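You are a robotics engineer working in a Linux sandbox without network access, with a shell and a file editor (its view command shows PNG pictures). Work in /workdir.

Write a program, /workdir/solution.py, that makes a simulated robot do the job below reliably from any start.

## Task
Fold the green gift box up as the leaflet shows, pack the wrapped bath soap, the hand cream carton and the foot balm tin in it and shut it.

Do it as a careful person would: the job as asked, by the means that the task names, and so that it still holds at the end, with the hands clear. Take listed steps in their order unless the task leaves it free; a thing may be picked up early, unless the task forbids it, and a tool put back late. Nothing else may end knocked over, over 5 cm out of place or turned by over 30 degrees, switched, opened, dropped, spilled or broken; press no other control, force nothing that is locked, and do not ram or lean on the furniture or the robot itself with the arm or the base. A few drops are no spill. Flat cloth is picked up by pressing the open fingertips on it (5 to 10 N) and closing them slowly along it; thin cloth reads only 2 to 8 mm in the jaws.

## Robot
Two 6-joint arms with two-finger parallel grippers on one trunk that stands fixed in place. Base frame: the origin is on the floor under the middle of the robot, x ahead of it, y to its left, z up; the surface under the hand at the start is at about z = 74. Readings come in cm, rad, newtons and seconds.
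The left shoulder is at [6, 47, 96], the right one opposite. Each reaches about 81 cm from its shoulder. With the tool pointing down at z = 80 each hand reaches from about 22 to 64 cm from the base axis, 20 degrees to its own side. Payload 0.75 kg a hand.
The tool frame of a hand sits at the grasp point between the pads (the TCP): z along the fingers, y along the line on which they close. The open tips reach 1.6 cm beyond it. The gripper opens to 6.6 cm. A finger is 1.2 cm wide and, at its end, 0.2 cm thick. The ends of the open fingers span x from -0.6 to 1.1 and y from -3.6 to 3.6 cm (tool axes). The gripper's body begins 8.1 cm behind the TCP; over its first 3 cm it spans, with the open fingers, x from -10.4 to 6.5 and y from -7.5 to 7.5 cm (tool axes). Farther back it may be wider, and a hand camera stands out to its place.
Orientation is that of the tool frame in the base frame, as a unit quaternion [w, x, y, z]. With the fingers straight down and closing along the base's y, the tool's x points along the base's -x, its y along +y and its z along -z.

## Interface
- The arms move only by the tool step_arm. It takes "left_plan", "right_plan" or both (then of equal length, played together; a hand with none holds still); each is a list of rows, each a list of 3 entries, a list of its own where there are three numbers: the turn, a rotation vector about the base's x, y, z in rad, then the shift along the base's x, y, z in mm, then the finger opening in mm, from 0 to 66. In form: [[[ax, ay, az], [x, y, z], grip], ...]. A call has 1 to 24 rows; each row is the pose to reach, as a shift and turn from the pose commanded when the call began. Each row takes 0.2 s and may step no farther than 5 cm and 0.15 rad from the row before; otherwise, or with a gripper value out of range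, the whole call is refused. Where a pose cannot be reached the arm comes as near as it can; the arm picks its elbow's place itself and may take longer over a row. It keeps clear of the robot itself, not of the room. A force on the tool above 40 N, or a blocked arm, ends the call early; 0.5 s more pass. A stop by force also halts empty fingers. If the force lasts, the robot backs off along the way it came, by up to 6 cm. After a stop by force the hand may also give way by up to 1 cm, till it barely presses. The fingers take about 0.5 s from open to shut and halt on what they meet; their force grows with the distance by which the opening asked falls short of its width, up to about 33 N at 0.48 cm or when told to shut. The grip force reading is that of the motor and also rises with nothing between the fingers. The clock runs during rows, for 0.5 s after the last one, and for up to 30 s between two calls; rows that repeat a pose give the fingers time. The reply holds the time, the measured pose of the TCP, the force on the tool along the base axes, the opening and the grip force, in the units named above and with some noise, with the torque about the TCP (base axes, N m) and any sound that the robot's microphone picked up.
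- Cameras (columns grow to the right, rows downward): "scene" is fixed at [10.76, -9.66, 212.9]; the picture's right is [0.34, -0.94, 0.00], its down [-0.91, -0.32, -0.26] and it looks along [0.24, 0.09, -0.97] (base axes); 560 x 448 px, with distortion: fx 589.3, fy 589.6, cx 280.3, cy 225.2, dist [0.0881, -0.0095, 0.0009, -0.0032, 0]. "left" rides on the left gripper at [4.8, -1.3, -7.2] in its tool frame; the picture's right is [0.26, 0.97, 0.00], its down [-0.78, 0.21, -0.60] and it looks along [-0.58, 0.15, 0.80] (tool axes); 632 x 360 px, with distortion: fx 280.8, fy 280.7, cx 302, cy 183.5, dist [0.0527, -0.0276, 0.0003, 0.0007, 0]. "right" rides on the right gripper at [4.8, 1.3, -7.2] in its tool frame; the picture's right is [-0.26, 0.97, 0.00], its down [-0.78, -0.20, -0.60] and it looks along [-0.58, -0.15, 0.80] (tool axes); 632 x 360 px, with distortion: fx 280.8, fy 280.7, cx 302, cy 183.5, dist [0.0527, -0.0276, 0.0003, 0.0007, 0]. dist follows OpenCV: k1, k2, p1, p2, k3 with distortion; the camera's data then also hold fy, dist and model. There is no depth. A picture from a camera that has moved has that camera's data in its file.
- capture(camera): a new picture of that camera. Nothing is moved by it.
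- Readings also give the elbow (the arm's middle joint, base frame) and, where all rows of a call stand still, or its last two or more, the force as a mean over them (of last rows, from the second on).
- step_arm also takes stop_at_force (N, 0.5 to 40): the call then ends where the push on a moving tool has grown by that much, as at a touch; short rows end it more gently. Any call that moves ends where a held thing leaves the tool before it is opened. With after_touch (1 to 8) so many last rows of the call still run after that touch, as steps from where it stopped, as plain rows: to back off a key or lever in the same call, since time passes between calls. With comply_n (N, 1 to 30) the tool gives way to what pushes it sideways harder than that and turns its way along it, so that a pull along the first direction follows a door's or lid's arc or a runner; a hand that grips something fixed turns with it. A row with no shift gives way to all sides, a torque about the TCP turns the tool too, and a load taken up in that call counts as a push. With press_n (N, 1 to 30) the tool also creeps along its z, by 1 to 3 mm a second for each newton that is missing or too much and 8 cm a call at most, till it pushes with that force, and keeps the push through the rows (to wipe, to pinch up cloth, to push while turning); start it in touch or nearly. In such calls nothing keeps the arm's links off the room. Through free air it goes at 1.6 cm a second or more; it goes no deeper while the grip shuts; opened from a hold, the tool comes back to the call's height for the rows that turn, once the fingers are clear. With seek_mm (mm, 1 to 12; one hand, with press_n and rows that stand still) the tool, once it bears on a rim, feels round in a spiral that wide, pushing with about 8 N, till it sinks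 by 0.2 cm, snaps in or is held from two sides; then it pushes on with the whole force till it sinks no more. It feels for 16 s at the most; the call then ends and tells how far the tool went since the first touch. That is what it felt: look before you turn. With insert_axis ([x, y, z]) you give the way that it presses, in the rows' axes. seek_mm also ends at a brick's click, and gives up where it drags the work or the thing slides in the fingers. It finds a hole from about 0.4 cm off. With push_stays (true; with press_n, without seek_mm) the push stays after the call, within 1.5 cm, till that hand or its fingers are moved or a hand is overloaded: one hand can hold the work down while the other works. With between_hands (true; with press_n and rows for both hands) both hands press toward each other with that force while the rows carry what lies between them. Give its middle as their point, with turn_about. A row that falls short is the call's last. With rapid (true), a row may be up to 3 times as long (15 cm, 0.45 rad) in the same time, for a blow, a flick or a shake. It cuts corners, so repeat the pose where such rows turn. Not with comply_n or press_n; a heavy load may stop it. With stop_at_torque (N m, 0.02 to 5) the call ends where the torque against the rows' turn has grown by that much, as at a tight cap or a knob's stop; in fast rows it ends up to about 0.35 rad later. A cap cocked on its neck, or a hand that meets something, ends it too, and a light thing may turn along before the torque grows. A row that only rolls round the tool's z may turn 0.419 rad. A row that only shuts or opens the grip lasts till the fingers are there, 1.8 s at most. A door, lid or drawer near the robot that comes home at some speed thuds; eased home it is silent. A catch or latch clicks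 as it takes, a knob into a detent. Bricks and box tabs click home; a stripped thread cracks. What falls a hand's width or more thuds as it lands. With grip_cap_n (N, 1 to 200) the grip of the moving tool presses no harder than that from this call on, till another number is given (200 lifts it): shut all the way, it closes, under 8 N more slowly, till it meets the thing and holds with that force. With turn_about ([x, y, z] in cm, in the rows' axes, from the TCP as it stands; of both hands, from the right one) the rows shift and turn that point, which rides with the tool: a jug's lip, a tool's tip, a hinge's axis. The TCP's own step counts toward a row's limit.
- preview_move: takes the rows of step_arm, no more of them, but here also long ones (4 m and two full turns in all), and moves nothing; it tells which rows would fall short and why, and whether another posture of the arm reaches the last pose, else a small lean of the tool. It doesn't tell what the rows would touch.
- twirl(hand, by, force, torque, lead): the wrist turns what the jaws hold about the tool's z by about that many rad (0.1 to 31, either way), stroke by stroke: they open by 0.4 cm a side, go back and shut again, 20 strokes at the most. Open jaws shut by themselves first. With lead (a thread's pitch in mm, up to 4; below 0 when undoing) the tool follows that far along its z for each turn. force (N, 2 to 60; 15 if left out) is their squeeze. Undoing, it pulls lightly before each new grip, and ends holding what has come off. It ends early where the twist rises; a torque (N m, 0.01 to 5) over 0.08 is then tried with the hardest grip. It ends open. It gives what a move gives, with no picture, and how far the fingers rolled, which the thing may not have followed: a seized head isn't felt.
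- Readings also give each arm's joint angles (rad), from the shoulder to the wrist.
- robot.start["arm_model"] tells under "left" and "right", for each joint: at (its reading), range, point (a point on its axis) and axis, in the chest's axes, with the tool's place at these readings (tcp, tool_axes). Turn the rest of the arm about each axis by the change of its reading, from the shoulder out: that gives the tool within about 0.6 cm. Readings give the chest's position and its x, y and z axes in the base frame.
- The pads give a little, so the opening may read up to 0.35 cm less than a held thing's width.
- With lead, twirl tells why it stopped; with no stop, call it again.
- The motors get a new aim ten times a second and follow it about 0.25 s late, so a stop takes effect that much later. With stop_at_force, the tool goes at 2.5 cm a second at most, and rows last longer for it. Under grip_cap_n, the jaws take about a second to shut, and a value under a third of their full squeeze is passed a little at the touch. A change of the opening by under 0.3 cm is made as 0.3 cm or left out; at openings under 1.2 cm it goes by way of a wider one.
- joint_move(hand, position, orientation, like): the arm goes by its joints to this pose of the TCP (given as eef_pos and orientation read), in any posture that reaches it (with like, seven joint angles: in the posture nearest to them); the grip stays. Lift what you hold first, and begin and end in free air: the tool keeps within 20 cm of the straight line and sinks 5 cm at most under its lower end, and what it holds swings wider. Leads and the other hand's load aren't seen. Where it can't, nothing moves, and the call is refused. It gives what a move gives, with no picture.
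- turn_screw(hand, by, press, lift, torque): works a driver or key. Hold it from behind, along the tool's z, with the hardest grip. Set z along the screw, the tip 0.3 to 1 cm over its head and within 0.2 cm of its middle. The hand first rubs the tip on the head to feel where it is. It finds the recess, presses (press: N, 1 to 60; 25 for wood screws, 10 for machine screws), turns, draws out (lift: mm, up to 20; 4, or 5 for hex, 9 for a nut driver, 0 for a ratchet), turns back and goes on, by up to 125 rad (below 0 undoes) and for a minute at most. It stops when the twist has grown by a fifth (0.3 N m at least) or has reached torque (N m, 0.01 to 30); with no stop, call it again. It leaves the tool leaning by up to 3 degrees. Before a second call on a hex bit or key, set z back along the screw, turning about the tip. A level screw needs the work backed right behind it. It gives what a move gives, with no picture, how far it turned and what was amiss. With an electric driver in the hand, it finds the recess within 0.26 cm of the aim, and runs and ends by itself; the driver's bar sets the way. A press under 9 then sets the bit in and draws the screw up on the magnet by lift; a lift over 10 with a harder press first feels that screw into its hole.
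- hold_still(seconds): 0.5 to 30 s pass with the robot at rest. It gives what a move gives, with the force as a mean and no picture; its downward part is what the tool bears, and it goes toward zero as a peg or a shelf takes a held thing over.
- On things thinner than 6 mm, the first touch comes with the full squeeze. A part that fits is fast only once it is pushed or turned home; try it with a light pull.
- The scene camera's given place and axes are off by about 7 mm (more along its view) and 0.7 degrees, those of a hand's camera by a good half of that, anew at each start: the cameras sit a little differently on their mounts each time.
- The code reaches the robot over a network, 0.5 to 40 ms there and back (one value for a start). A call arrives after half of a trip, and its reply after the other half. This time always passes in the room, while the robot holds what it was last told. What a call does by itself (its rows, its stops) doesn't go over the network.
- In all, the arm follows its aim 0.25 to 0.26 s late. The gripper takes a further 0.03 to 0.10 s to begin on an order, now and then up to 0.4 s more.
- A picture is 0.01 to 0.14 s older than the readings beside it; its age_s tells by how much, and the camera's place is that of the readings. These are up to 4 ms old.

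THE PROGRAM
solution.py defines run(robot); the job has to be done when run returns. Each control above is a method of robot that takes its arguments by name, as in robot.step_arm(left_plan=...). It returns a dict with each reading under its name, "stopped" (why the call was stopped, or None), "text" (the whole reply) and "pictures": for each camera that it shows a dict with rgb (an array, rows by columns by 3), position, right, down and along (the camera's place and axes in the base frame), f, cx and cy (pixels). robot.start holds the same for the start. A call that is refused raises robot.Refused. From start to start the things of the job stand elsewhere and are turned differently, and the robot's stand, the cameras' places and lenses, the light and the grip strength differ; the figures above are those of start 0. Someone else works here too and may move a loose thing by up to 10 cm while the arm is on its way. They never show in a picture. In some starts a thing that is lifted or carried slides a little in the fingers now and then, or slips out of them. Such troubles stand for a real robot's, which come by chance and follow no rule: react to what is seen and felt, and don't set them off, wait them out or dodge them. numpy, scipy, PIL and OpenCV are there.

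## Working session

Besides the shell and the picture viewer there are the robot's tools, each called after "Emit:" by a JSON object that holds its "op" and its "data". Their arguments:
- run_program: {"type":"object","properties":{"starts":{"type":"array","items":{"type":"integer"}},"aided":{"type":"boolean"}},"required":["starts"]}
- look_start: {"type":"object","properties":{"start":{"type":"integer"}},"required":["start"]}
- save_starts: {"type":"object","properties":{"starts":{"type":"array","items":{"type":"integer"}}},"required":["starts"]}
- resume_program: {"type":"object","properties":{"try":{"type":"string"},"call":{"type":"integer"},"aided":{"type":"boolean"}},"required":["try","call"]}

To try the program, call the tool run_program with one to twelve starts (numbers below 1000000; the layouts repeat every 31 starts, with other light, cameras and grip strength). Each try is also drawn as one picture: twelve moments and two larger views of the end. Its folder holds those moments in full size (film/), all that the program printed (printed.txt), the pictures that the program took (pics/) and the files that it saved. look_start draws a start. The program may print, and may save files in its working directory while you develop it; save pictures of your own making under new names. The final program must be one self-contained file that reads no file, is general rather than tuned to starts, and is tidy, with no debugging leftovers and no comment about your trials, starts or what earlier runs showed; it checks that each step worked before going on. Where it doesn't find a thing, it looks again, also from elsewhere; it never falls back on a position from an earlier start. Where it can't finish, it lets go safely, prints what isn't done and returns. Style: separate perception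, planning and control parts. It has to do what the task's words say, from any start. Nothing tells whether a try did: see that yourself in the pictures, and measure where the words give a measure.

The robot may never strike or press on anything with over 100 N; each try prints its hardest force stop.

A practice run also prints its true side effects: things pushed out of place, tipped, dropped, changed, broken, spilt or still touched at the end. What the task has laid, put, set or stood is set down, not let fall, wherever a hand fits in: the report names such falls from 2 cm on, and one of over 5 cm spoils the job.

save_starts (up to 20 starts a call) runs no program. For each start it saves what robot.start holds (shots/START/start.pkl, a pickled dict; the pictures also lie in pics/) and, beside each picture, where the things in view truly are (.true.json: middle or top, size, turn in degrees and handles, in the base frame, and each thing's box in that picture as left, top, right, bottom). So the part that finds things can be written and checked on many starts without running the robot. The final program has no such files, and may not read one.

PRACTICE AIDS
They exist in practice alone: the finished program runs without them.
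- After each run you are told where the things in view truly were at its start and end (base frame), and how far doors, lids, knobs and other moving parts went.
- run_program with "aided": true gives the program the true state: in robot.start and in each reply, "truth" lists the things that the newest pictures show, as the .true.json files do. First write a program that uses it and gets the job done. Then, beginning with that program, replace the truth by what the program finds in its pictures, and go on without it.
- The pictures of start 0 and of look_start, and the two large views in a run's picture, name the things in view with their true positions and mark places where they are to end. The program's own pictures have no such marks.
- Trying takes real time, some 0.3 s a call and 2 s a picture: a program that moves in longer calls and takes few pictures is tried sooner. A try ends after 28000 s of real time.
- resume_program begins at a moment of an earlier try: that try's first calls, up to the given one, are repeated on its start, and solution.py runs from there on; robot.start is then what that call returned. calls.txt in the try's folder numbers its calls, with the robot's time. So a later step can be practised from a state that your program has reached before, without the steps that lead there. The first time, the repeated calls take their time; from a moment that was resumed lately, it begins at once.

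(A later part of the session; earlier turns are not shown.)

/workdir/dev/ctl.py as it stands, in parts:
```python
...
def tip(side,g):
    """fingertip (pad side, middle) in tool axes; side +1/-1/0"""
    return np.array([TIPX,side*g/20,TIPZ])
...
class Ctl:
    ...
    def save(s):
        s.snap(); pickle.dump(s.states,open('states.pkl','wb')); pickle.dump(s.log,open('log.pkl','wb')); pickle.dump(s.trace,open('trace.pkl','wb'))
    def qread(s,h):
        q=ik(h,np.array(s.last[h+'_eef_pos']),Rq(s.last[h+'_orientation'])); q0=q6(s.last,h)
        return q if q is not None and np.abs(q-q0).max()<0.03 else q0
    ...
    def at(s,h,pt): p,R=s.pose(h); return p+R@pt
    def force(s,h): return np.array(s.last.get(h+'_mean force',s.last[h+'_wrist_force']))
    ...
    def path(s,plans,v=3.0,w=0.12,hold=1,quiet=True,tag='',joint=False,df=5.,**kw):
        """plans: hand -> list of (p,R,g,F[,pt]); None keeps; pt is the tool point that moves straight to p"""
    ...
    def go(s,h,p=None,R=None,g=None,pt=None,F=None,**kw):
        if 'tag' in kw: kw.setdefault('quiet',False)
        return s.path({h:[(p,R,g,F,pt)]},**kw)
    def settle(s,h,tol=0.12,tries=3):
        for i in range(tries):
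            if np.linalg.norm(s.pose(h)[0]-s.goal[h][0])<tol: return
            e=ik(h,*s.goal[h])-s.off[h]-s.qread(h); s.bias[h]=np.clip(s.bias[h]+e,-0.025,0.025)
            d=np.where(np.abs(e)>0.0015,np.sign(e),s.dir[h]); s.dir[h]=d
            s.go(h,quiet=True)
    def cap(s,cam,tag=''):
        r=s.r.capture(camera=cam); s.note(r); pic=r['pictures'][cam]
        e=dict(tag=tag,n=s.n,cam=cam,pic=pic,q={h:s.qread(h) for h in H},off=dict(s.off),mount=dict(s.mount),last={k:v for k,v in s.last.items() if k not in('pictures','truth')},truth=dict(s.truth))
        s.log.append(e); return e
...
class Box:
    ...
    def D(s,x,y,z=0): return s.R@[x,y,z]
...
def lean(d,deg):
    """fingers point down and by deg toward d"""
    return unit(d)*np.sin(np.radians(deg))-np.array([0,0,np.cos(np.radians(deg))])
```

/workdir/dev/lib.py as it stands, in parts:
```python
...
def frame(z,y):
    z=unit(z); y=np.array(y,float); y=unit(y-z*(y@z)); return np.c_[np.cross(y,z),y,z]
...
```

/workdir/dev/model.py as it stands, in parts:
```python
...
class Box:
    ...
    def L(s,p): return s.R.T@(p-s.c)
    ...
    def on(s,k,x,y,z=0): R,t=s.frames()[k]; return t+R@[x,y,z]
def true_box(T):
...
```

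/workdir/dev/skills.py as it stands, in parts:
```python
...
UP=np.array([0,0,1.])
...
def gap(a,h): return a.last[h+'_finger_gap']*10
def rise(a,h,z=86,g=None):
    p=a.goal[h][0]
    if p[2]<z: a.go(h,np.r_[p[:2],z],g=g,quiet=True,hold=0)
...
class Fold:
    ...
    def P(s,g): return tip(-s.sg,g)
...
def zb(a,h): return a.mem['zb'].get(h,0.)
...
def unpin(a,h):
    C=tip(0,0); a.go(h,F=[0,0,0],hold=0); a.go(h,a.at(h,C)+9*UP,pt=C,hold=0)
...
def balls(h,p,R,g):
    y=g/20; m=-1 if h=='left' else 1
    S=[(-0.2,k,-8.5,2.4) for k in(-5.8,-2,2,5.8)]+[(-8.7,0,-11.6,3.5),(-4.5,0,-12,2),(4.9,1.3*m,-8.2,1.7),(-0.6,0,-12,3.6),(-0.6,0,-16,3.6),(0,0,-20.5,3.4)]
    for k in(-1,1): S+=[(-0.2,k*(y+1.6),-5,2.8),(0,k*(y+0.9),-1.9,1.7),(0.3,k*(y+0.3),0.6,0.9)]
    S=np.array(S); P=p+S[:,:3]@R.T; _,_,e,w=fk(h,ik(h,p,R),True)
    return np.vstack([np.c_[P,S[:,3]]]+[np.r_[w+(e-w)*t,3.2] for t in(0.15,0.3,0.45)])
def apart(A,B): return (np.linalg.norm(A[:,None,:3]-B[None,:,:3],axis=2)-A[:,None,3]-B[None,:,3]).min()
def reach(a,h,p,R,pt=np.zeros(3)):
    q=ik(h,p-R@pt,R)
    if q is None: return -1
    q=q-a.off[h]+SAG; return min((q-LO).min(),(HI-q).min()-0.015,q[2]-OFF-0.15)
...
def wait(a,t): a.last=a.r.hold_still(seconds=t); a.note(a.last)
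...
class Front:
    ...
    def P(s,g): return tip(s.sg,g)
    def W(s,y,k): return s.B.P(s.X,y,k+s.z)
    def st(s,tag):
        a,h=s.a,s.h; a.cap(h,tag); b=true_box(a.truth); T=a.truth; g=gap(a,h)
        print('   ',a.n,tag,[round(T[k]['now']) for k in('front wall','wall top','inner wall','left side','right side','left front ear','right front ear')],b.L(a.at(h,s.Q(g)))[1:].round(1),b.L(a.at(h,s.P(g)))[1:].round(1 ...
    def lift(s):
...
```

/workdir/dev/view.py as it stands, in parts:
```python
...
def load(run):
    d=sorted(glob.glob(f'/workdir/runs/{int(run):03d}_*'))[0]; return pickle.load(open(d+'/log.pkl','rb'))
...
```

View /workdir/tmp/v.png

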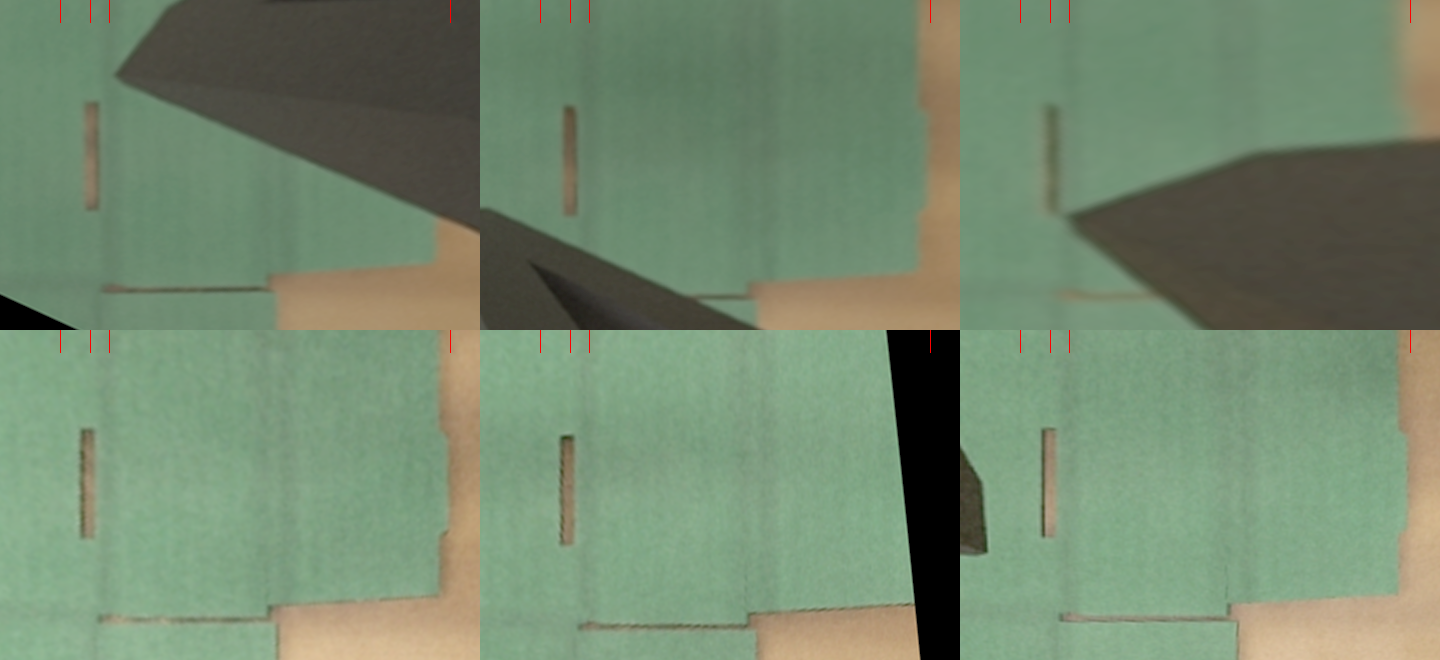

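```bash
cd /workdir; python3 - <<'E'
import sys; sys.path.insert(0,'dev')
from view import *
from skills import *
for r in (46,48,49):
  for e in load(r):
    T=e['truth']
    if e['n']<385: continue
    B=Box((0,0),0,{k:T[k]['now'] for k in('front wall','wall top','inner wall')})
    print(r,e['n'],e['tag'],[T[k]['now'] for k in('front wall','wall top','inner wall','left side','right side','left front ear','right front ear')],(B.on('inner wall',0,-19.9)-[0,0,74])[1:],e['last']['right_finger_gap'],e['last']['right_grasp_force'],T['green gift box']['centre'][2],T['green gift box']['tilt'])
E
```

```text
46 386 roll [89.8, 15.2, 115.3, 84.9, 92.0, 89.9, 99.2] [-4.48  2.69] 3.28 19.8 74.1 0
46 388 shut [90.3, 62.9, 116.8, 88.1, 88.1, 89.9, 89.9] [-8.02  0.48] 0.83 24.9 74.1 0
46 390 in [90.4, 62.5, 117.2, 88.1, 88.1, 89.9, 89.9] [-8.03  0.49] 0.83 25.1 74.1 0
46 392 open [88.6, 56.6, 100.0, 87.2, 87.2, 89.5, 89.5] [-6.02  1.05] 2.56 0.4 74.1 0
48 397 pinch [88.9, 96.7, 63.2, 90.1, 90.1, 89.6, 89.6] [-6.18  0.47] 2.02 23.8 74.2 0
48 399 pinch [88.9, 96.2, 63.9, 90.1, 90.1, 89.6, 89.6] [-6.2   0.47] 2.02 24.6 74.2 0
48 401 pinch [88.9, 95.8, 64.4, 90.1, 90.1, 89.6, 89.6] [-6.2   0.47] 1.98 24.5 74.2 0
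48 403 pinch [88.9, 95.5, 64.9, 90.1, 90.1, 89.6, 89.6] [-6.22  0.47] 1.98 23.9 74.2 0
48 405 open [88.6, 96.1, 52.4, 89.9, 89.9, 89.5, 89.5] [-5.25  0.97] 3.02 0.6 74.1 0
48 410 end [50.2, 65.9, 35.1, 84.9, 84.5, 88.5, 88.4] [-7.14  7.36] 6.59 0.1 74.1 0
49 386 roll [87.2, 71.3, 52.0, 86.9, 86.9, 89.8, 89.8] [-3.75  3.01] 4.18 0.5 74.1 0
49 389 roll [88.2, 85.7, 64.9, 88.8, 88.8, 89.5, 89.5] [-5.42  1.01] 2.74 5.6 74.1 0
49 391 roll [90.1, 85.6, 77.3, 89.0, 89.0, 90.5, 90.5] [-6.43  0.46] 1.91 19.4 74.1 0
49 393 pinch [90.5, 84.2, 78.9, 89.0, 89.0, 90.7, 90.7] [-6.45  0.46] 1.94 20.0 74.1 0
49 395 pinch [90.5, 69.7, 110.3, 88.5, 88.5, 90.0, 90.0] [-8.02  0.41] 1.15 25.1 74.1 0
49 397 pinch [90.3, 69.2, 110.8, 88.5, 88.5, 89.8, 89.8] [-8.02  0.41] 0.9 19.1 74.1 0
49 399 pinch [90.0, 68.7, 111.3, 88.4, 88.4, 89.6, 89.6] [-8.03  0.42] 0.86 19.0 74.1 0
49 401 pinch [89.9, 71.5, 108.6, 88.4, 88.4, 89.6, 89.6] [-8.02  0.39] 0.86 17.7 74.1 0
49 403 open [89.8, 69.5, 108.8, 88.4, 88.4, 89.6, 89.6] [-7.87  0.42] 3.06 0.2 74.1 0
49 408 end [51.6, 46.7, 63.6, 84.9, 84.5, 88.4, 88.3] [-6.84  6.6 ] 6.55 0.0 74.1 0
```

```bash
cd /workdir; cat > solution.py <<'E'
import sys; sys.path.insert(0,'/workdir/dev')
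from skills import *
def run(robot):
  a=Ctl(robot,('049',401)); h='right'; o='left'; C=tip(0,0)
  try:
    B=true_box(a.truth); f=Front(a,B); u=f.u
    def st(tag,cam=h):
        a.cap(cam,tag); T=a.truth; b=Box((0,0),0,{k:T[k]['now'] for k in('front wall','wall top','inner wall')})
        print(a.n,tag,[T[k]['now'] for k in('front wall','wall top','inner wall')],(b.on('inner wall',0,-19.9)-[0,0,74])[1:],gap(a,h),a.last[h+'_grasp_force'],a.force(o),B.L(a.at(o,C)))
    A=balls(h,*a.goal[h],9); best=None
    for x in(-6,-5,-4,4,5,6):
      p=B.P(x,-8.2,5.8+zb(a,o))
      for az in range(-60,61,20):
        d=rot('z',az)@B.D(0,-1)
        for L in(20,30,40):
          for roll in range(0,360,30):
            R=frame(lean(d,L),np.cross(UP,d))@rot('z',roll)
            if reach(a,o,p,R,C)<0.08: continue
            S=balls(o,p-R@C,R,0); sc=min(apart(S,A),2)-0.03*L-0.3*abs(ik(o,p-R@C,R)[5]-a.qread(o)[5])
            if best is None or sc>best[0]: best=(sc,p,R,(x,az,L,roll,apart(S,A)))
    _,p,R,info=best; print(info)
    unpin(a,o); a.go(o,p+3*UP+3*u,R,pt=C,joint=True); a.go(o,p+1*UP,pt=C); a.settle(o); st('above')
    for N in(4,10,16,22):
        a.go(o,p,pt=C,F=-N*UP,v=0.6,hold=2,tag='top'); st('top')
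    a.go(h,g=0,grip_cap_n=9,hold=5,tag='ease'); st('ease')
    a.go(h,g=14,hold=3,tag='ease'); st('ease')
    a.go(h,g=30,F=[0,0,0],tag='open'); st('open'); unpin(a,o); st('free'); rise(a,h,88);  st('free')
  finally: a.save()
E
```

```text
(no output)
```

Emit:
{"op": "resume_program", "data": {"try": "049_start26", "call": 401, "aided": true}}

```text
start 26: the program ran to its end; ended at 615 s after 27 calls; force stops 0; side effects: gb box front is still touched; gb box inner is still touched; picture: runs/050_start26/film.png
truly, at the start (base frame, cm): green gift box middle [43.5, 16.5, 74.1], turned 0.0 degrees; wrapped bath soap middle [48.9, -17.0, 75.1], turned -152.0 degrees; green gift box inside top [43.5, 16.7, 74.3], turned 0.0 degrees; hand cream carton middle [35.0, -32.4, 75.1], turned 73.0 degrees; foot balm tin middle [38.2, -21.6, 75.1], turned 2.0 degrees; green gift box left front ear middle [31.2, 5.3, 74.1], turned to -0.0 degrees (shut 90.0, open 0.0); green gift box left side middle [31.2, 16.6, 74.1], turned to 0.0 degrees (shut 90.0, open 0.0); green gift box front wall middle [43.5, 5.2, 74.1], turned to -0.0 degrees (shut 90.0, open 0.0); green gift box wall top middle [43.4, 2.2, 74.1], turned to -0.0 degrees (shut 90.0, open 0.0); green gift box inner wall middle [43.4, -0.8, 74.1], turned to -0.0 degrees (shut 90.0, open 0.0); green gift box left back ear middle [31.3, 27.9, 74.1], turned to 0.0 degrees (shut 90.0, open 0.0); green gift box back wall middle [43.6, 27.8, 74.1], turned to -0.0 degrees (shut 90.0, open 0.0); green gift box right front ear middle [55.8, 5.1, 74.1], turned to -0.0 degrees (shut 90.0, open 0.0); green gift box right side middle [55.9, 16.4, 74.1], turned to 0.0 degrees (shut 90.0, open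 0.0); green gift box right back ear middle [55.9, 27.7, 74.1], turned to 0.0 degrees (shut 90.0, open 0.0); green gift box left lid wing middle [32.5, 39.1, 74.1], turned to 0.0 degrees (shut 90.0, open 0.0)
truly, at the end (base frame, cm): green gift box middle [37.6, -2.5, 78.0], turned -1.0 degrees; wrapped bath soap middle [51.6, -31.6, 75.1], turned -90.0 degrees; green gift box inside top [37.6, -2.3, 78.1], turned -1.0 degrees; hand cream carton middle [35.0, -32.4, 75.1], turned 73.0 degrees; foot balm tin middle [43.9, -38.1, 75.1], turned 3.0 degrees; green gift box wall top middle [37.5, -10.1, 84.9], turned to 59.2 degrees (shut 90.0, open 0.0); green gift box inner wall middle [37.5, -8.5, 82.8], turned to 82.8 degrees (shut 90.0, open 0.0); green gift box front wall middle [37.5, -10.8, 82.2], turned to 86.4 degrees (shut 90.0, open 0.0); green gift box right front ear middle [44.3, -10.4, 82.2], turned to 89.3 degrees (shut 90.0, open 0.0); green gift box left side middle [27.9, -1.9, 80.6], turned to 88.3 degrees (shut 90.0, open 0.0); green gift box right side middle [47.4, -2.2, 80.6], turned to 88.3 degrees (shut 90.0, open 0.0); green gift box left back ear middle [31.0, 6.1, 79.2], turned to 91.8 degrees (shut 90.0, open 0.0); green gift box right back ear middle [44.6, 6.0, 79.2], turned to 90.2 degrees (shut 90.0, open 0.0); green gift box back wall middle [37.8, 8.6, 76.1], turned to 2.8 degrees (shut 90.0, open 0.0); green gift box lid middle [37.9, 19.4, 75.2], turned to 2.7 degrees (shut 90.0, open 0.0); green gift box left lid wing middle [26.7, 19.9, 75.1], turned to 0.1 degrees (shut 90.0, open 0.0)
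truly, parts that move: green gift box left front ear turns from 90 (shut) to 0 (open) degrees: -0 at the start, -0 to 98.8 on the way, 89.3 at the end; green gift box left side turns from 90 (shut) to 0 (open) degrees: 0 at the start, 0 to 89 on the way, 88.3 at the end; green gift box front wall turns from 90 (shut) to 0 (open) degrees: -0 at the start, -0 to 91 on the way, 86.4 at the end; green gift box wall top turns from 90 (shut) to 0 (open) degrees: -0 at the start, -0 to 85.9 on the way, 59.2 at the end; green gift box inner wall turns from 90 (shut) to 0 (open) degrees: -0 at the start, -0 to 111.3 on the way, 82.8 at the end; green gift box left back ear turns from 90 (shut) to 0 (open) degrees: 0 at the start, 0 to 92.3 on the way, 91.8 at the end; green gift box back wall turns from 90 (shut) to 0 (open) degrees: -0 at the start, -0 to 2.8 on the way, 2.8 at the end; green gift box right front ear turns from 90 (shut) to 0 (open) degrees: -0 at the start, -0 to 97.9 on the way, 89.3 at the end
(-6, 60, 40, 150, np.float64(1.118397795513989))
#408  l d[0. 0. 0.] r[0. 0. 0.] F[-1.  6.  9.] g0.0/19.5 ['left hand out of reach, approached as far as the arm can: row 1 (row 1: the arm would meet']
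409 above [89.9, 71.9, 108.2] [-8.02  0.39] 8.6 17.7 [-1.3  6.2  9.3] [-5.99 -8.33  7.31]
#410 top l d[0. 0. 0.] r[0. 0. 0.] F[-1.  6.  9.] g0.0/19.6 ['left hand out of reach, approached as far as the arm can: row 1 (row 1: the arm would meet']
411 top [89.9, 71.9, 108.2] [-8.02  0.39] 8.6 17.9 [-0.9  6.3  8.6] [-5.99 -8.33  7.32]
#412 top l d[0. 0. 0.] r[0. 0. 0.] F[-1.  6.  9.] g0.0/19.4 ['left hand out of reach, approached as far as the arm can: row 1 (row 1: the arm would meet']
413 top [89.9, 71.9, 108.2] [-8.02  0.39] 8.6 17.7 [-1.3  6.2  8.8] [-5.99 -8.34  7.32]
#414 top l d[0. 0. 0.] r[0. 0. 0.] F[-1.  7.  8.] g0.0/19.3 ['left hand out of reach, approached as far as the arm can: row 1 (row 1: the arm would meet']
415 top [89.9, 71.9, 108.2] [-8.02  0.39] 8.6 18.3 [-1.   6.7  8.3] [-6.   -8.35  7.34]
#416 top l d[0. 0. 0.] r[0. 0. 0.] F[-1.  6.  8.] g0.0/19.4 ['left hand out of reach, approached as far as the arm can: row 1 (row 1: the arm would meet']
417 top [89.9, 71.9, 108.2] [-8.02  0.39] 8.6 18.0 [-1.4  6.   8.4] [-6.   -8.35  7.34]
#418 ease r d[-0.25  0.33  0.03] r[ 0.2 -0.2 -0.2] F[-2. -3.  7.] g0.86/18.8 
419 ease [89.9, 71.9, 108.2] [-8.02  0.39] 8.6 18.8 [-0.83  6.22  8.64] [-6.   -8.36  7.34]
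#420 ease r d[-0.26  0.34 -0.07] r[ 0.2 -0.2 -0.2] F[-1. -2.  4.] g1.4/2.0 
421 ease [89.3, 69.9, 102.0] [-7.28  0.48] 14.0 2.0 [-1.06  5.88  8.64] [-6.   -8.37  7.35]
#422 open r d[-0.16  0.19 -0.08] r[ 0.  -0.1 -0.3] F[1. 3. 0.] g3.02/0.7 
423 open [87.6, 64.9, 85.8] [-5.51  1.27] 30.2 0.7 [-0.9  6.3  9.2] [-6.   -8.37  7.35]
#424  l d[0. 0. 0.] r[0. 0. 0.] F[-0.  6.  8.] g0.0/20.4 ['left hand out of reach, approached as far as the arm can: row 1 (row 1: the arm would meet']
426 free [87.5, 63.3, 87.0] [-5.49  1.31] 28.799999999999997 2.8 [-1.1  0.9 -3.1] [-6.5  -8.22 15.08]
428 free [86.4, 59.2, 82.8] [-4.93  1.88] 28.799999999999997 2.3 [-2.9  5.7 12.8] [-6.19 -9.04 18.74]
```

```bash
cd /workdir; grep -o "out of reach.*" runs/050_start26/calls.txt | head -2; cat > solution.py <<'E'
import sys; sys.path.insert(0,'/workdir/dev')
from skills import *
def run(robot):
  a=Ctl(robot,('049',401)); h='right'; o='left'; C=tip(0,0)
  try:
    B=true_box(a.truth); f=Front(a,B); u=f.u
    def st(tag,cam=h):
        a.cap(cam,tag); T=a.truth; b=Box((0,0),0,{k:T[k]['now'] for k in('front wall','wall top','inner wall')})
        print(a.n,tag,[T[k]['now'] for k in('front wall','wall top','inner wall')],(b.on('inner wall',0,-19.9)-[0,0,74])[1:],gap(a,h),a.last[h+'_grasp_force'],a.force(h),B.L(a.at(h,C)))
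    a.go(h,g=24,F=[0,0,0],hold=1,tag='open'); st('open')
    a.path({h:[(f.W(-8.3,6.6),None,24,None,C),(f.W(-8.3,6.6),None,0,None,C),(f.W(-8.3,6.4),None,0,None,C)]},hold=1,v=3); st('above')
    for N in(5,12,20,28):
        a.go(h,f.W(-8.3,5.7),pt=C,F=-N*UP,v=0.6,hold=2,tag='top'); st('top')
    a.go(h,f.W(-8.3,9),pt=C,F=[0,0,0],tag='up'); st('up'); wait(a,3); st('up')
  finally: a.save()
E
```

```text
(no output)
```

Emit:
{"op": "resume_program", "data": {"try": "049_start26", "call": 401, "aided": true}}

```text
start 26: the program ran to its end; ended at 605 s after 16 calls; force stops 0; side effects: gb box is still touched; picture: runs/051_start26/film.png
truly, at the start (base frame, cm): green gift box middle [43.5, 16.5, 74.1], turned 0.0 degrees; wrapped bath soap middle [48.9, -17.0, 75.1], turned -152.0 degrees; green gift box inside top [43.5, 16.7, 74.3], turned 0.0 degrees; hand cream carton middle [35.0, -32.4, 75.1], turned 73.0 degrees; foot balm tin middle [38.2, -21.6, 75.1], turned 2.0 degrees; green gift box left front ear middle [31.2, 5.3, 74.1], turned to -0.0 degrees (shut 90.0, open 0.0); green gift box left side middle [31.2, 16.6, 74.1], turned to 0.0 degrees (shut 90.0, open 0.0); green gift box front wall middle [43.5, 5.2, 74.1], turned to -0.0 degrees (shut 90.0, open 0.0); green gift box wall top middle [43.4, 2.2, 74.1], turned to -0.0 degrees (shut 90.0, open 0.0); green gift box inner wall middle [43.4, -0.8, 74.1], turned to -0.0 degrees (shut 90.0, open 0.0); green gift box left back ear middle [31.3, 27.9, 74.1], turned to 0.0 degrees (shut 90.0, open 0.0); green gift box back wall middle [43.6, 27.8, 74.1], turned to -0.0 degrees (shut 90.0, open 0.0); green gift box right front ear middle [55.8, 5.1, 74.1], turned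 to -0.0 degrees (shut 90.0, open 0.0); green gift box right side middle [55.9, 16.4, 74.1], turned to 0.0 degrees (shut 90.0, open 0.0); green gift box right back ear middle [55.9, 27.7, 74.1], turned to 0.0 degrees (shut 90.0, open 0.0); green gift box left lid wing middle [32.5, 39.1, 74.1], turned to 0.0 degrees (shut 90.0, open 0.0)
truly, at the end (base frame, cm): green gift box middle [37.2, 1.3, 74.1], turned 0.0 degrees; wrapped bath soap middle [51.6, -31.6, 75.1], turned -90.0 degrees; green gift box inside top [37.2, 1.5, 74.3], turned 0.0 degrees; hand cream carton middle [35.0, -32.4, 75.1], turned 73.0 degrees; foot balm tin middle [43.9, -38.1, 75.1], turned 3.0 degrees; green gift box inner wall middle [37.2, -9.0, 79.6], turned to 63.3 degrees (shut 90.0, open 0.0); green gift box back wall middle [37.1, 12.7, 74.2], turned to 0.2 degrees (shut 90.0, open 0.0); green gift box wall top middle [37.2, -11.3, 78.0], turned to 47.4 degrees (shut 90.0, open 0.0); green gift box right back ear middle [44.1, 9.7, 77.1], turned to 90.5 degrees (shut 90.0, open 0.0); green gift box front wall middle [37.2, -9.3, 75.9], turned to 41.2 degrees (shut 90.0, open 0.0); green gift box left back ear middle [30.1, 9.5, 77.0], turned to 92.2 degrees (shut 90.0, open 0.0); green gift box right side middle [47.1, 1.4, 76.8], turned to 84.4 degrees (shut 90.0, open 0.0); green gift box right front ear middle [44.2, -7.2, 77.1], turned to 85.8 degrees (shut 90.0, open 0.0); green gift box left side middle [27.3, 1.3, 76.8], turned to 84.9 degrees (shut 90.0, open 0.0); green gift box lid middle [37.0, 23.5, 74.2], turned to -0.2 degrees (shut 90.0, open 0.0); green gift box right lid wing middle [48.3, 23.9, 74.2], turned to 0.1 degrees (shut 90.0, open 0.0)
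truly, parts that move: green gift box left front ear turns from 90 (shut) to 0 (open) degrees: -0 at the start, -0 to -0 on the way, -0 at the end; green gift box left side turns from 90 (shut) to 0 (open) degrees: 0 at the start, 0 to 90.2 on the way, 84.9 at the end; green gift box front wall turns from 90 (shut) to 0 (open) degrees: -0 at the start, -0 to 89.9 on the way, 41.2 at the end; green gift box wall top turns from 90 (shut) to 0 (open) degrees: -0 at the start, -0 to 71.5 on the way, 47.4 at the end; green gift box inner wall turns from 90 (shut) to 0 (open) degrees: -0 at the start, -0 to 108.8 on the way, 63.3 at the end; green gift box left back ear turns from 90 (shut) to 0 (open) degrees: 0 at the start, 0 to 92.2 on the way, 92.2 at the end; green gift box back wall turns from 90 (shut) to 0 (open) degrees: -0 at the start, -0 to 0.2 on the way, 0.2 at the end; green gift box right front ear turns from 90 (shut) to 0 (open) degrees: -0 at the start, -0 to 90 on the way, 85.8 at the end
#402 open r d[-0.06 -0.07 -0.09] r[-0.1 -0.1 -0.7] F[1. 0. 0.] g2.45/0.1 
403 open [89.8, 69.5, 108.8] [-7.87  0.42] 24.5 0.1 [0.9 0.4 0. ] [-0.2  -8.79  2.25]
405 above [51.6, 47.5, 63.4] [-6.82  6.55] 0.0 19.5 [0.5 1.7 0.6] [-0.14 -8.24  6.4 ]
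#406 top r d[-0.27 -0.19 -0.26] r[-0.5  0.2 -0.4] F[1. 0. 9.] g0.0/19.4 
407 top [47.9, 51.6, 70.4] [-6.91  5.66] 0.0 19.4 [0.54 0.15 8.69] [-0.27 -8.5   5.58]
#408 top r d[-0.25 -0.19 -0.26] r[-0.5  0.  -0.4] F[ 1.  0. 17.] g0.0/19.5 
409 top [47.8, 51.7, 70.4] [-6.92  5.66] 0.0 19.5 [ 0.72  0.38 16.73] [-0.25 -8.5   5.58]
#410 top r d[-0.25 -0.22 -0.27] r[-0.5  0.  -0.4] F[ 1.  0. 20.] g0.0/19.4 
411 top [47.6, 51.7, 70.4] [-6.94  5.66] 0.0 19.4 [ 0.65  0.33 20.45] [-0.25 -8.53  5.57]
#412 top r d[-0.25 -0.25 -0.28] r[-0.4  0.1 -0.4] F[ 1.  1. 29.] g0.0/19.3 
413 top [47.4, 51.7, 70.6] [-6.95  5.65] 0.0 19.3 [ 1.1   1.04 29.46] [-0.25 -8.56  5.57]
#414 up r d[-0.24 -0.48 -0.28] r[-0.7  0.3 -0.8] F[ 0. -0. -2.] g0.0/19.4 
415 up [41.2, 47.4, 63.3] [-8.01  6.79] 0.0 19.4 [ 0.2 -0.2 -2.4] [-0.25 -8.79  8.87]
417 up [41.2, 47.4, 63.3] [-8.01  6.79] 0.0 19.5 [ 0.25  0.21 -2.41] [-0.22 -8.74  9.  ]
```

```bash
cd /workdir; python3 - <<'E'
import sys; sys.path.insert(0,'dev')
from view import *
from skills import *
st=pickle.loads(pickle.load(open('runs/050_start26/states.pkl','rb'))[410])
print(st['last']['text'][-600:])
P={h:fk(h,q6(st['last'],h)) for h in H}
A=balls('left',*P['left'],0);B=balls('right',*P['right'],9)
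D=np.linalg.norm(A[:,None,:3]-B[None,:,:3],axis=2)-A[:,None,3]-B[None,:,3]
for k in np.argsort(D.ravel())[:5]: i,j=np.unravel_index(k,D.shape); print(i,j,D[i,j].round(2),A[i],B[j])
print(P)
E
```

```text
can: row 1 (row 1: the arm would meet the robot's body; short by 1.9 cm and 0.017 rad)
right_eef_pos: [37.11, -7.68, 77.93]
right_orientation: [-0.027, 0.039, 0.999, 0.008]
right_wrist_force: [-2.2, -2.8, 6.8]
right_moment: [0.02, -0.03, 0.09]
right_finger_gap: 0.86
right_grasp_force: 17.9
right_joint angles: [0.88, 0.761, 0.0, 1.361, 0.061, 1.04, 0.927]
right_elbow: [21.9, -27.68, 113.58]
left joints allow a turn about the tool's z of: [0.0, -4.189]
chest position: [-0.02, -0.01, 96.01]
chest axes: [[1.0, 0.0, 0.0001], [0.0, 1.0, 0.0], [-0.0001, 0.0, 1.0]]
stops so far: 1, the hardest at 40 N
13 6 -0.83 [29.23 -5.47 86.08  2.8 ] [32.83 -6.11 86.38  1.7 ]
14 6 -0.09 [31.18 -5.56 83.56  1.7 ] [32.83 -6.11 86.38  1.7 ]
10 6 0.8 [29.25 -2.42 85.1   2.8 ] [32.83 -6.11 86.38  1.7 ]
11 6 0.98 [31.2  -3.84 83.01  1.7 ] [32.83 -6.11 86.38  1.7 ]
15 13 1.4 [32.87 -5.57 81.6   0.9 ] [37.8  -5.7  82.92  2.8 ]
{'left': (array([32.28, -5.18, 81.81]), array([[ 0.82, -0.01,  0.58],
       [ 0.17, -0.95, -0.25],
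       [ 0.55,  0.3 , -0.78]])), 'right': (array([37.17, -7.64, 77.91]), array([[-1.  ,  0.08, -0.05],
       [ 0.08,  1.  ,  0.02],
       [ 0.05,  0.01, -1.  ]]))}
```

View /workdir/runs/050_start26/film.png

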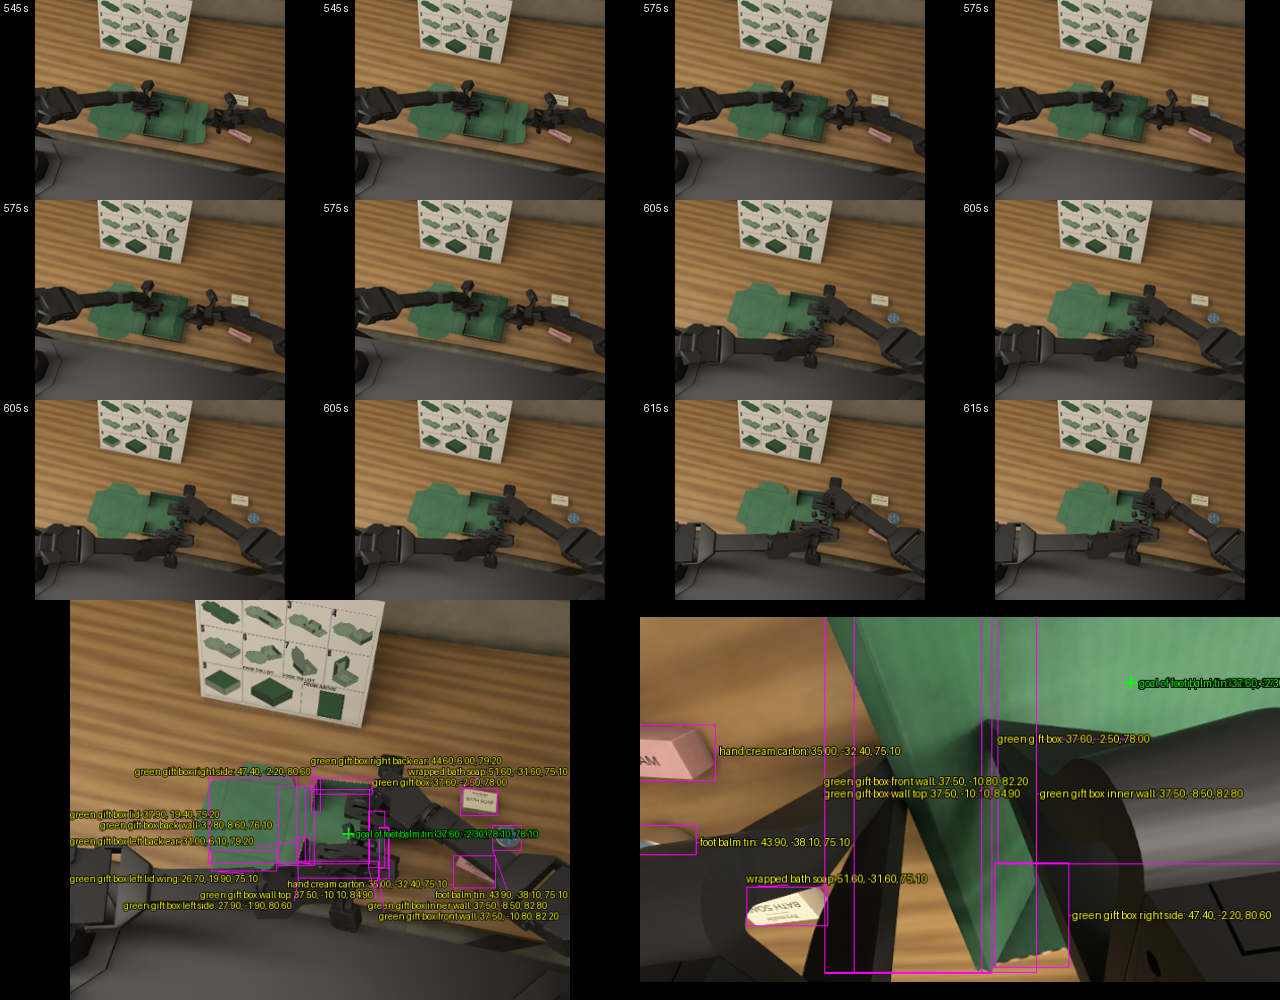

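```bash
cd /workdir; python3 - <<'E'
s=open('dev/skills.py').read()
s=s.replace("[round(T[k]['now']) for k in('front wall','wall top','inner wall','left side','right side','left front ear','right front ear')]","[round(T[k]['now'],1) for k in('front wall','wall top','inner wall')],round(T['left side']['now']),round(T['left front ear']['now']),(Box((0,0),0,b.ang).on('inner wall',0,-19.9)-[0,0,74])[1:]")
s+='''    def pinch(s):
        a,h=s.a,s.h
        for L in(-12,0):
            a.go(h,s.W(-8.85+gap(a,h)/20,2.2),s.R(L),0,pt=tip(0,0),F=2*s.u,hold=3,tag='pinch'); s.st('pinch')
    def seat(s):
        a,h,o,B,C=s.a,s.h,'left',s.B,tip(0,0); A=balls(h,*a.goal[h],30); best=None
        for x in(-7.5,-6,-4.5):
          p=B.P(x,-8.25,5.8+zb(a,o))
          for az in range(-30,61,15):
            d=rot('z',az)@B.D(0,-1)
            for L in(20,30,40):
              for roll in range(0,360,30):
                R=frame(lean(d,L),np.cross(UP,d))@rot('z',roll)
                if reach(a,o,p,R,C)<0.08: continue
                S=balls(o,p-R@C,R,0)
                if (S[:,0]-S[:,3])[S[:,2]<92].min()<18: continue
                sc=min(apart(S,A),2)-0.03*L-0.3*abs(ik(o,p-R@C,R)[5]-a.qread(o)[5])
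                if best is None or sc>best[0]: best=(sc,p,R,(x,az,L,roll,apart(S,A)))
        _,p,R,info=best; print(info)
        unpin(a,o); a.go(o,p+3*UP+3*s.u,R,pt=C,joint=True); a.go(o,p+1*UP,pt=C); a.settle(o)
        for N in(8,16,26):
            a.go(o,p,pt=C,F=-N*UP,v=0.6,hold=2,tag='top'); print(B.L(a.at(o,C))); s.st('top')
'''
open('dev/skills.py','w').write(s)
E
cat > solution.py <<'E'
import sys; sys.path.insert(0,'/workdir/dev')
from skills import *
def run(robot):
  a=Ctl(robot,('049',372)); h='right'; o='left'; C=tip(0,0)
  try:
    B=true_box(a.truth); f=Front(a,B,X=3); u=f.u
    f.roll(); f.pinch(); f.seat()
    a.go(h,g=14,hold=3,tag='ease'); f.st('ease')
    a.go(h,g=0,hold=3,tag='again'); f.st('again')
    a.go(h,g=60,F=[0,0,0],tag='open'); f.st('open'); unpin(a,o); f.st('free'); wait(a,3); f.st('free')
  finally: a.save()
E
```

```text
(no output)
```

Emit:
{"op": "resume_program", "data": {"try": "049_start26", "call": 372, "aided": true}}

```text
start 26: the program ran to its end; ended at 604 s after 43 calls; force stops 0; side effects: gb box inner is still touched; picture: runs/052_start26/film.png
truly, at the start (base frame, cm): green gift box middle [43.5, 16.5, 74.1], turned 0.0 degrees; wrapped bath soap middle [48.9, -17.0, 75.1], turned -152.0 degrees; green gift box inside top [43.5, 16.7, 74.3], turned 0.0 degrees; hand cream carton middle [35.0, -32.4, 75.1], turned 73.0 degrees; foot balm tin middle [38.2, -21.6, 75.1], turned 2.0 degrees; green gift box left front ear middle [31.2, 5.3, 74.1], turned to -0.0 degrees (shut 90.0, open 0.0); green gift box left side middle [31.2, 16.6, 74.1], turned to 0.0 degrees (shut 90.0, open 0.0); green gift box front wall middle [43.5, 5.2, 74.1], turned to -0.0 degrees (shut 90.0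, open 0.0); green gift box wall top middle [43.4, 2.2, 74.1], turned to -0.0 degrees (shut 90.0, open 0.0); green gift box inner wall middle [43.4, -0.8, 74.1], turned to -0.0 degrees (shut 90.0, open 0.0); green gift box left back ear middle [31.3, 27.9, 74.1], turned to 0.0 degrees (shut 90.0, open 0.0); green gift box back wall middle [43.6, 27.8, 74.1], turned to -0.0 degrees (shut 90.0, open 0.0); green gift box right front ear middle [55.8, 5.1, 74.1], turned to -0.0 degrees (shut 90.0, open 0.0); green gift box right side middle [55.9, 16.4, 74.1], turned to 0.0 degrees (shut 90.0, open 0.0); green gift box right back ear middle [55.9, 27.7, 74.1], turned to 0.0 degrees (shut 90.0, open 0.0); green gift box left lid wing middle [32.5, 39.1, 74.1], turned to 0.0 degrees (shut 90.0, open 0.0)
truly, at the end (base frame, cm): green gift box middle [37.3, 1.3, 74.2], turned 0.0 degrees; wrapped bath soap middle [51.6, -31.6, 75.1], turned -90.0 degrees; green gift box inside top [37.3, 1.5, 74.3], turned 0.0 degrees; hand cream carton middle [35.0, -32.4, 75.1], turned 73.0 degrees; foot balm tin middle [43.9, -38.1, 75.1], turned 3.0 degrees; green gift box wall top middle [37.3, -7.4, 79.6], turned to 59.2 degrees (shut 90.0, open 0.0); green gift box front wall middle [37.3, -7.5, 76.8], turned to 86.3 degrees (shut 90.0, open 0.0); green gift box inner wall middle [37.3, -5.3, 77.9], turned to 81.2 degrees (shut 90.0, open 0.0); green gift box right front ear middle [44.1, -7.1, 76.9], turned to 89.3 degrees (shut 90.0, open 0.0); green gift box right side middle [47.0, 1.3, 76.8], turned to 88.2 degrees (shut 90.0, open 0.0); green gift box left side middle [27.6, 1.3, 76.8], turned to 88.2 degrees (shut 90.0, open 0.0); green gift box left back ear middle [30.5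, 9.5, 76.9], turned to 92.0 degrees (shut 90.0, open 0.0); green gift box back wall middle [37.3, 12.6, 74.2], turned to -0.0 degrees (shut 90.0, open 0.0); green gift box lid middle [37.3, 23.4, 74.1], turned to 0.0 degrees (shut 90.0, open 0.0); green gift box left lid wing middle [26.1, 23.8, 74.2], turned to 0.1 degrees (shut 90.0, open 0.0); green gift box right lid wing middle [48.6, 23.8, 74.2], turned to 0.1 degrees (shut 90.0, open 0.0)
truly, parts that move: green gift box left front ear turns from 90 (shut) to 0 (open) degrees: -0 at the start, -0 to 99.2 on the way, 89.3 at the end; green gift box left side turns from 90 (shut) to 0 (open) degrees: 0 at the start, 0 to 89.5 on the way, 88.2 at the end; green gift box front wall turns from 90 (shut) to 0 (open) degrees: -0 at the start, -0 to 91 on the way, 86.3 at the end; green gift box wall top turns from 90 (shut) to 0 (open) degrees: -0 at the start, -0 to 91.2 on the way, 59.2 at the end; green gift box inner wall turns from 90 (shut) to 0 (open) degrees: -0 at the start, -0 to 112.1 on the way, 81.2 at the end; green gift box left back ear turns from 90 (shut) to 0 (open) degrees: 0 at the start, 0 to 92.3 on the way, 92 at the end; green gift box back wall turns from 90 (shut) to 0 (open) degrees: -0 at the start, -0.2 to 2.1 on the way, -0 at the end; green gift box right front ear turns from 90 (shut) to 0 (open) degrees: -0 at the start, -0 to 98.2 on the way, 89.3 at the end
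[90.5, 91.2, 68.7] 90 92 [-6.17  0.47] [-8.8  2.7] [-6.8  2.6] 20 21.2 [ -7. -10.   6.] [36.9  1.1] -0.6
#391 pinch r d[-0.19  0.15  0.41] r[ 0.6  0.5 -0.1] F[ -9. -14.   5.] g1.69/19.7 
    392 pinch [90.5, 73.2, 96.5] 89 92 [-7.06  0.44] [-9.   2.9] [-7.3  2.6] 17 19.7 [ -9. -14.   5.] [37.3  1.4] 1.0
#393 pinch r d[-0.17  0.17  0.44] r[-0.1 -0.4  0.3] F[4. 2. 1.] g0.83/24.9 
    394 pinch [90.1, 67.9, 112.1] 88 90 [-8.03  0.43] [-8.7  2.8] [-7.9  2.8] 8 24.9 [4. 2. 1.] [37.3  1.4] 1.0
(-7.5, 60, 20, 60, np.float64(1.980750635757713))
#397  l d[0. 0. 0.] r[0. 0. 0.] F[-3.  7.  0.] g0.0/20.0 ['left hand out of reach, approached as far as the arm can: row 7 (row 7: the arm would meet']
#398  l d[0. 0. 0.] r[0. 0. 0.] F[-4.  7.  2.] g0.0/19.2 ['left hand out of reach, approached as far as the arm can: row 1 (row 1: the arm would meet']
#399 top l d[0. 0. 0.] r[0. 0. 0.] F[-3.  7.  1.] g0.0/19.7 ['left hand out of reach, approached as far as the arm can: row 1 (row 1: the arm would meet']
[-4.18  0.08  7.97]
    400 top [90.1, 67.9, 112.0] 88 90 [-8.02  0.43] [-8.7  2.8] [-7.9  2.8] 8 24.8 [ 2.  1. -2.] [37.3  1.6] 0.4
#401 top l d[0. 0. 0.] r[0. 0. 0.] F[-2.  6.  1.] g0.0/19.5 ['left hand out of reach, approached as far as the arm can: row 1 (row 1: the arm would meet']
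[-4.17  0.07  7.97]
    402 top [90.1, 67.9, 112.0] 88 90 [-8.02  0.43] [-8.7  2.8] [-7.9  2.8] 8 24.7 [ 2.  2. -1.] [37.3  1.6] 0.4
#403 top l d[0. 0. 0.] r[0. 0. 0.] F[-4.  6.  1.] g0.0/19.3 ['left hand out of reach, approached as far as the arm can: row 1 (row 1: the arm would meet']
[-4.16  0.06  7.98]
    404 top [90.1, 67.9, 112.0] 88 90 [-8.02  0.43] [-8.7  2.8] [-7.9  2.8] 8 24.7 [ 2.  2. -1.] [37.3  1.6] 0.4
#405 ease r d[-0.32  0.25  0.48] r[ 0.3 -0.2  0.2] F[ 1.  1. -1.] g1.33/3.4 
    406 ease [89.4, 68.0, 104.0] 88 90 [-7.3  0.5] [-8.8  2.8] [-7.4  2.8] 13 3.4 [ 1.  1. -1.] [37.3  1.3] 0.1
#407 again r d[-0.33  0.24  0.49] r[ 0.3 -0.1  0. ] F[1. 1. 0.] g0.83/22.7 
    408 again [90.0, 70.3, 109.8] 88 90 [-8.03  0.41] [-8.7  2.8] [-7.9  2.8] 8 22.7 [1. 1. 0.] [37.3  1.5] 0.0
#409 open r d[-0.29  0.19  0.46] r[ 0.3 -0.2  0. ] F[1. 3. 1.] g6.05/0.3 
    410 open [86.2, 59.4, 80.1] 88 89 [-4.77  2.05] [-11.3   2.8] [-5.2  2.8] 60 0.3 [1. 3. 1.] [37.3  1.4] 0.0
    413 free [86.3, 59.2, 81.2] 88 89 [-4.83  1.98] [-11.3   2.8] [-5.2  2.8] 60 0.3 [0. 2. 0.] [37.3  1.3] -0.0
    415 free [86.3, 59.2, 81.2] 88 89 [-4.83  1.98] [-11.3   2.8] [-5.2  2.8] 60 0.1 [1. 2. 0.] [37.3  1.3] -0.0
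```

```bash
cd /workdir; python3 - <<'E'
import sys; sys.path.insert(0,'dev')
from view import *
from skills import *
S=pickle.load(open('runs/052_start26/states.pkl','rb'))
for n in(397,398,399):
  st=pickle.loads(S[n]); print([l for l in st['last']['text'].split('\n') if 'reach' in l])
P={h:fk(h,q6(st['last'],h)) for h in H}
A=balls('left',*P['left'],0);B=balls('right',*P['right'],9)
D=np.linalg.norm(A[:,None,:3]-B[None,:,:3],axis=2)-A[:,None,3]-B[None,:,3]
for k in np.argsort(D.ravel())[:5]: i,j=np.unravel_index(k,D.shape); print(i,j,D[i,j].round(2),A[i],B[j])
print(P); print(A)
E
```

```text
['left hand out of reach, approached as far as the arm can: row 7 (row 7: the arm would meet the other arm; short by 0.4 cm and 0.052 rad)']
['left hand out of reach, approached as far as the arm can: row 1 (row 1: the arm would meet the other arm; short by 3.3 cm and 0.017 rad)']
['left hand out of reach, approached as far as the arm can: row 1 (row 1: the arm would meet the other arm; short by 0.9 cm and 0.017 rad)']
4 8 1.36 [41.02  0.48 95.86  3.5 ] [41.24 -7.82 94.22  3.6 ]
4 9 1.94 [41.02  0.48 95.86  3.5 ] [40.89 -7.88 98.74  3.4 ]
4 7 2.85 [41.02  0.48 95.86  3.5 ] [41.03 -7.73 90.22  3.6 ]
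4 3 3.39 [41.02  0.48 95.86  3.5 ] [40.89 -1.83 86.86  2.4 ]
13 3 3.5 [35.21  4.71 87.69  2.8 ] [40.89 -1.83 86.86  2.4 ]
{'left': (array([34.01,  2.13, 83.28]), array([[-0.79,  0.62, -0.01],
       [ 0.59,  0.75, -0.3 ],
       [-0.17, -0.24, -0.95]])), 'right': (array([39.78, -7.4 , 78.28]), array([[-1.  ,  0.08, -0.05],
       [ 0.08,  1.  ,  0.02],
       [ 0.06,  0.02, -1.  ]]))}
[[ 30.71   0.21  92.84   2.4 ]
 [ 33.05   3.06  91.91   2.4 ]
 [ 35.51   6.06  90.93   2.4 ]
 [ 37.84   8.91  90.     2.4 ]
 [ 41.02   0.48  95.86   3.5 ]
 [ 37.71   3.07  95.51   2.  ]
 [ 29.45   6.51  90.56   1.7 ]
 [ 34.64   5.37  94.83   3.6 ]
 [ 34.69   6.57  98.64   3.6 ]
 [ 34.28   8.28 102.83   3.4 ]
 [ 33.25   2.31  88.47   2.8 ]
 [ 33.48   2.03  85.31   1.7 ]
 [ 33.58   1.9   82.73   0.9 ]
 [ 35.21   4.71  87.69   2.8 ]
 [ 34.59   3.38  84.87   1.7 ]
 [ 33.95   2.35  82.58   0.9 ]
 [ 31.97  11.29 104.59   3.2 ]
 [ 29.67  14.45 106.82   3.2 ]
 [ 27.38  17.61 109.05   3.2 ]]
```

```bash
cd /workdir; python3 - <<'E'
s=open('dev/skills.py').read()
s=s.replace("for L in(20,30,40):\n              for roll in range(0,360,30):","for L in(30,40,50):\n              for roll in range(0,360,15):").replace("sc=min(apart(S,A),2)-0.03*L","sc=min(apart(S,A),4)-0.03*L")
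s=s.replace("unpin(a,o); a.go(o,p+3*UP+3*s.u,R,pt=C,joint=True); a.go(o,p+1*UP,pt=C)","unpin(a,o); a.go(o,a.goal[o][0]+7*s.u,hold=0); a.go(o,p+3*UP+12*s.u,R,pt=C,joint=True); a.go(o,p+1*UP,pt=C)")
open('dev/skills.py','w').write(s)
E
sed -i "s/('049',372)/('052',394)/; s/f.roll(); f.pinch(); f.seat()/f.seat()/" solution.py
```

```text
(no output)
```

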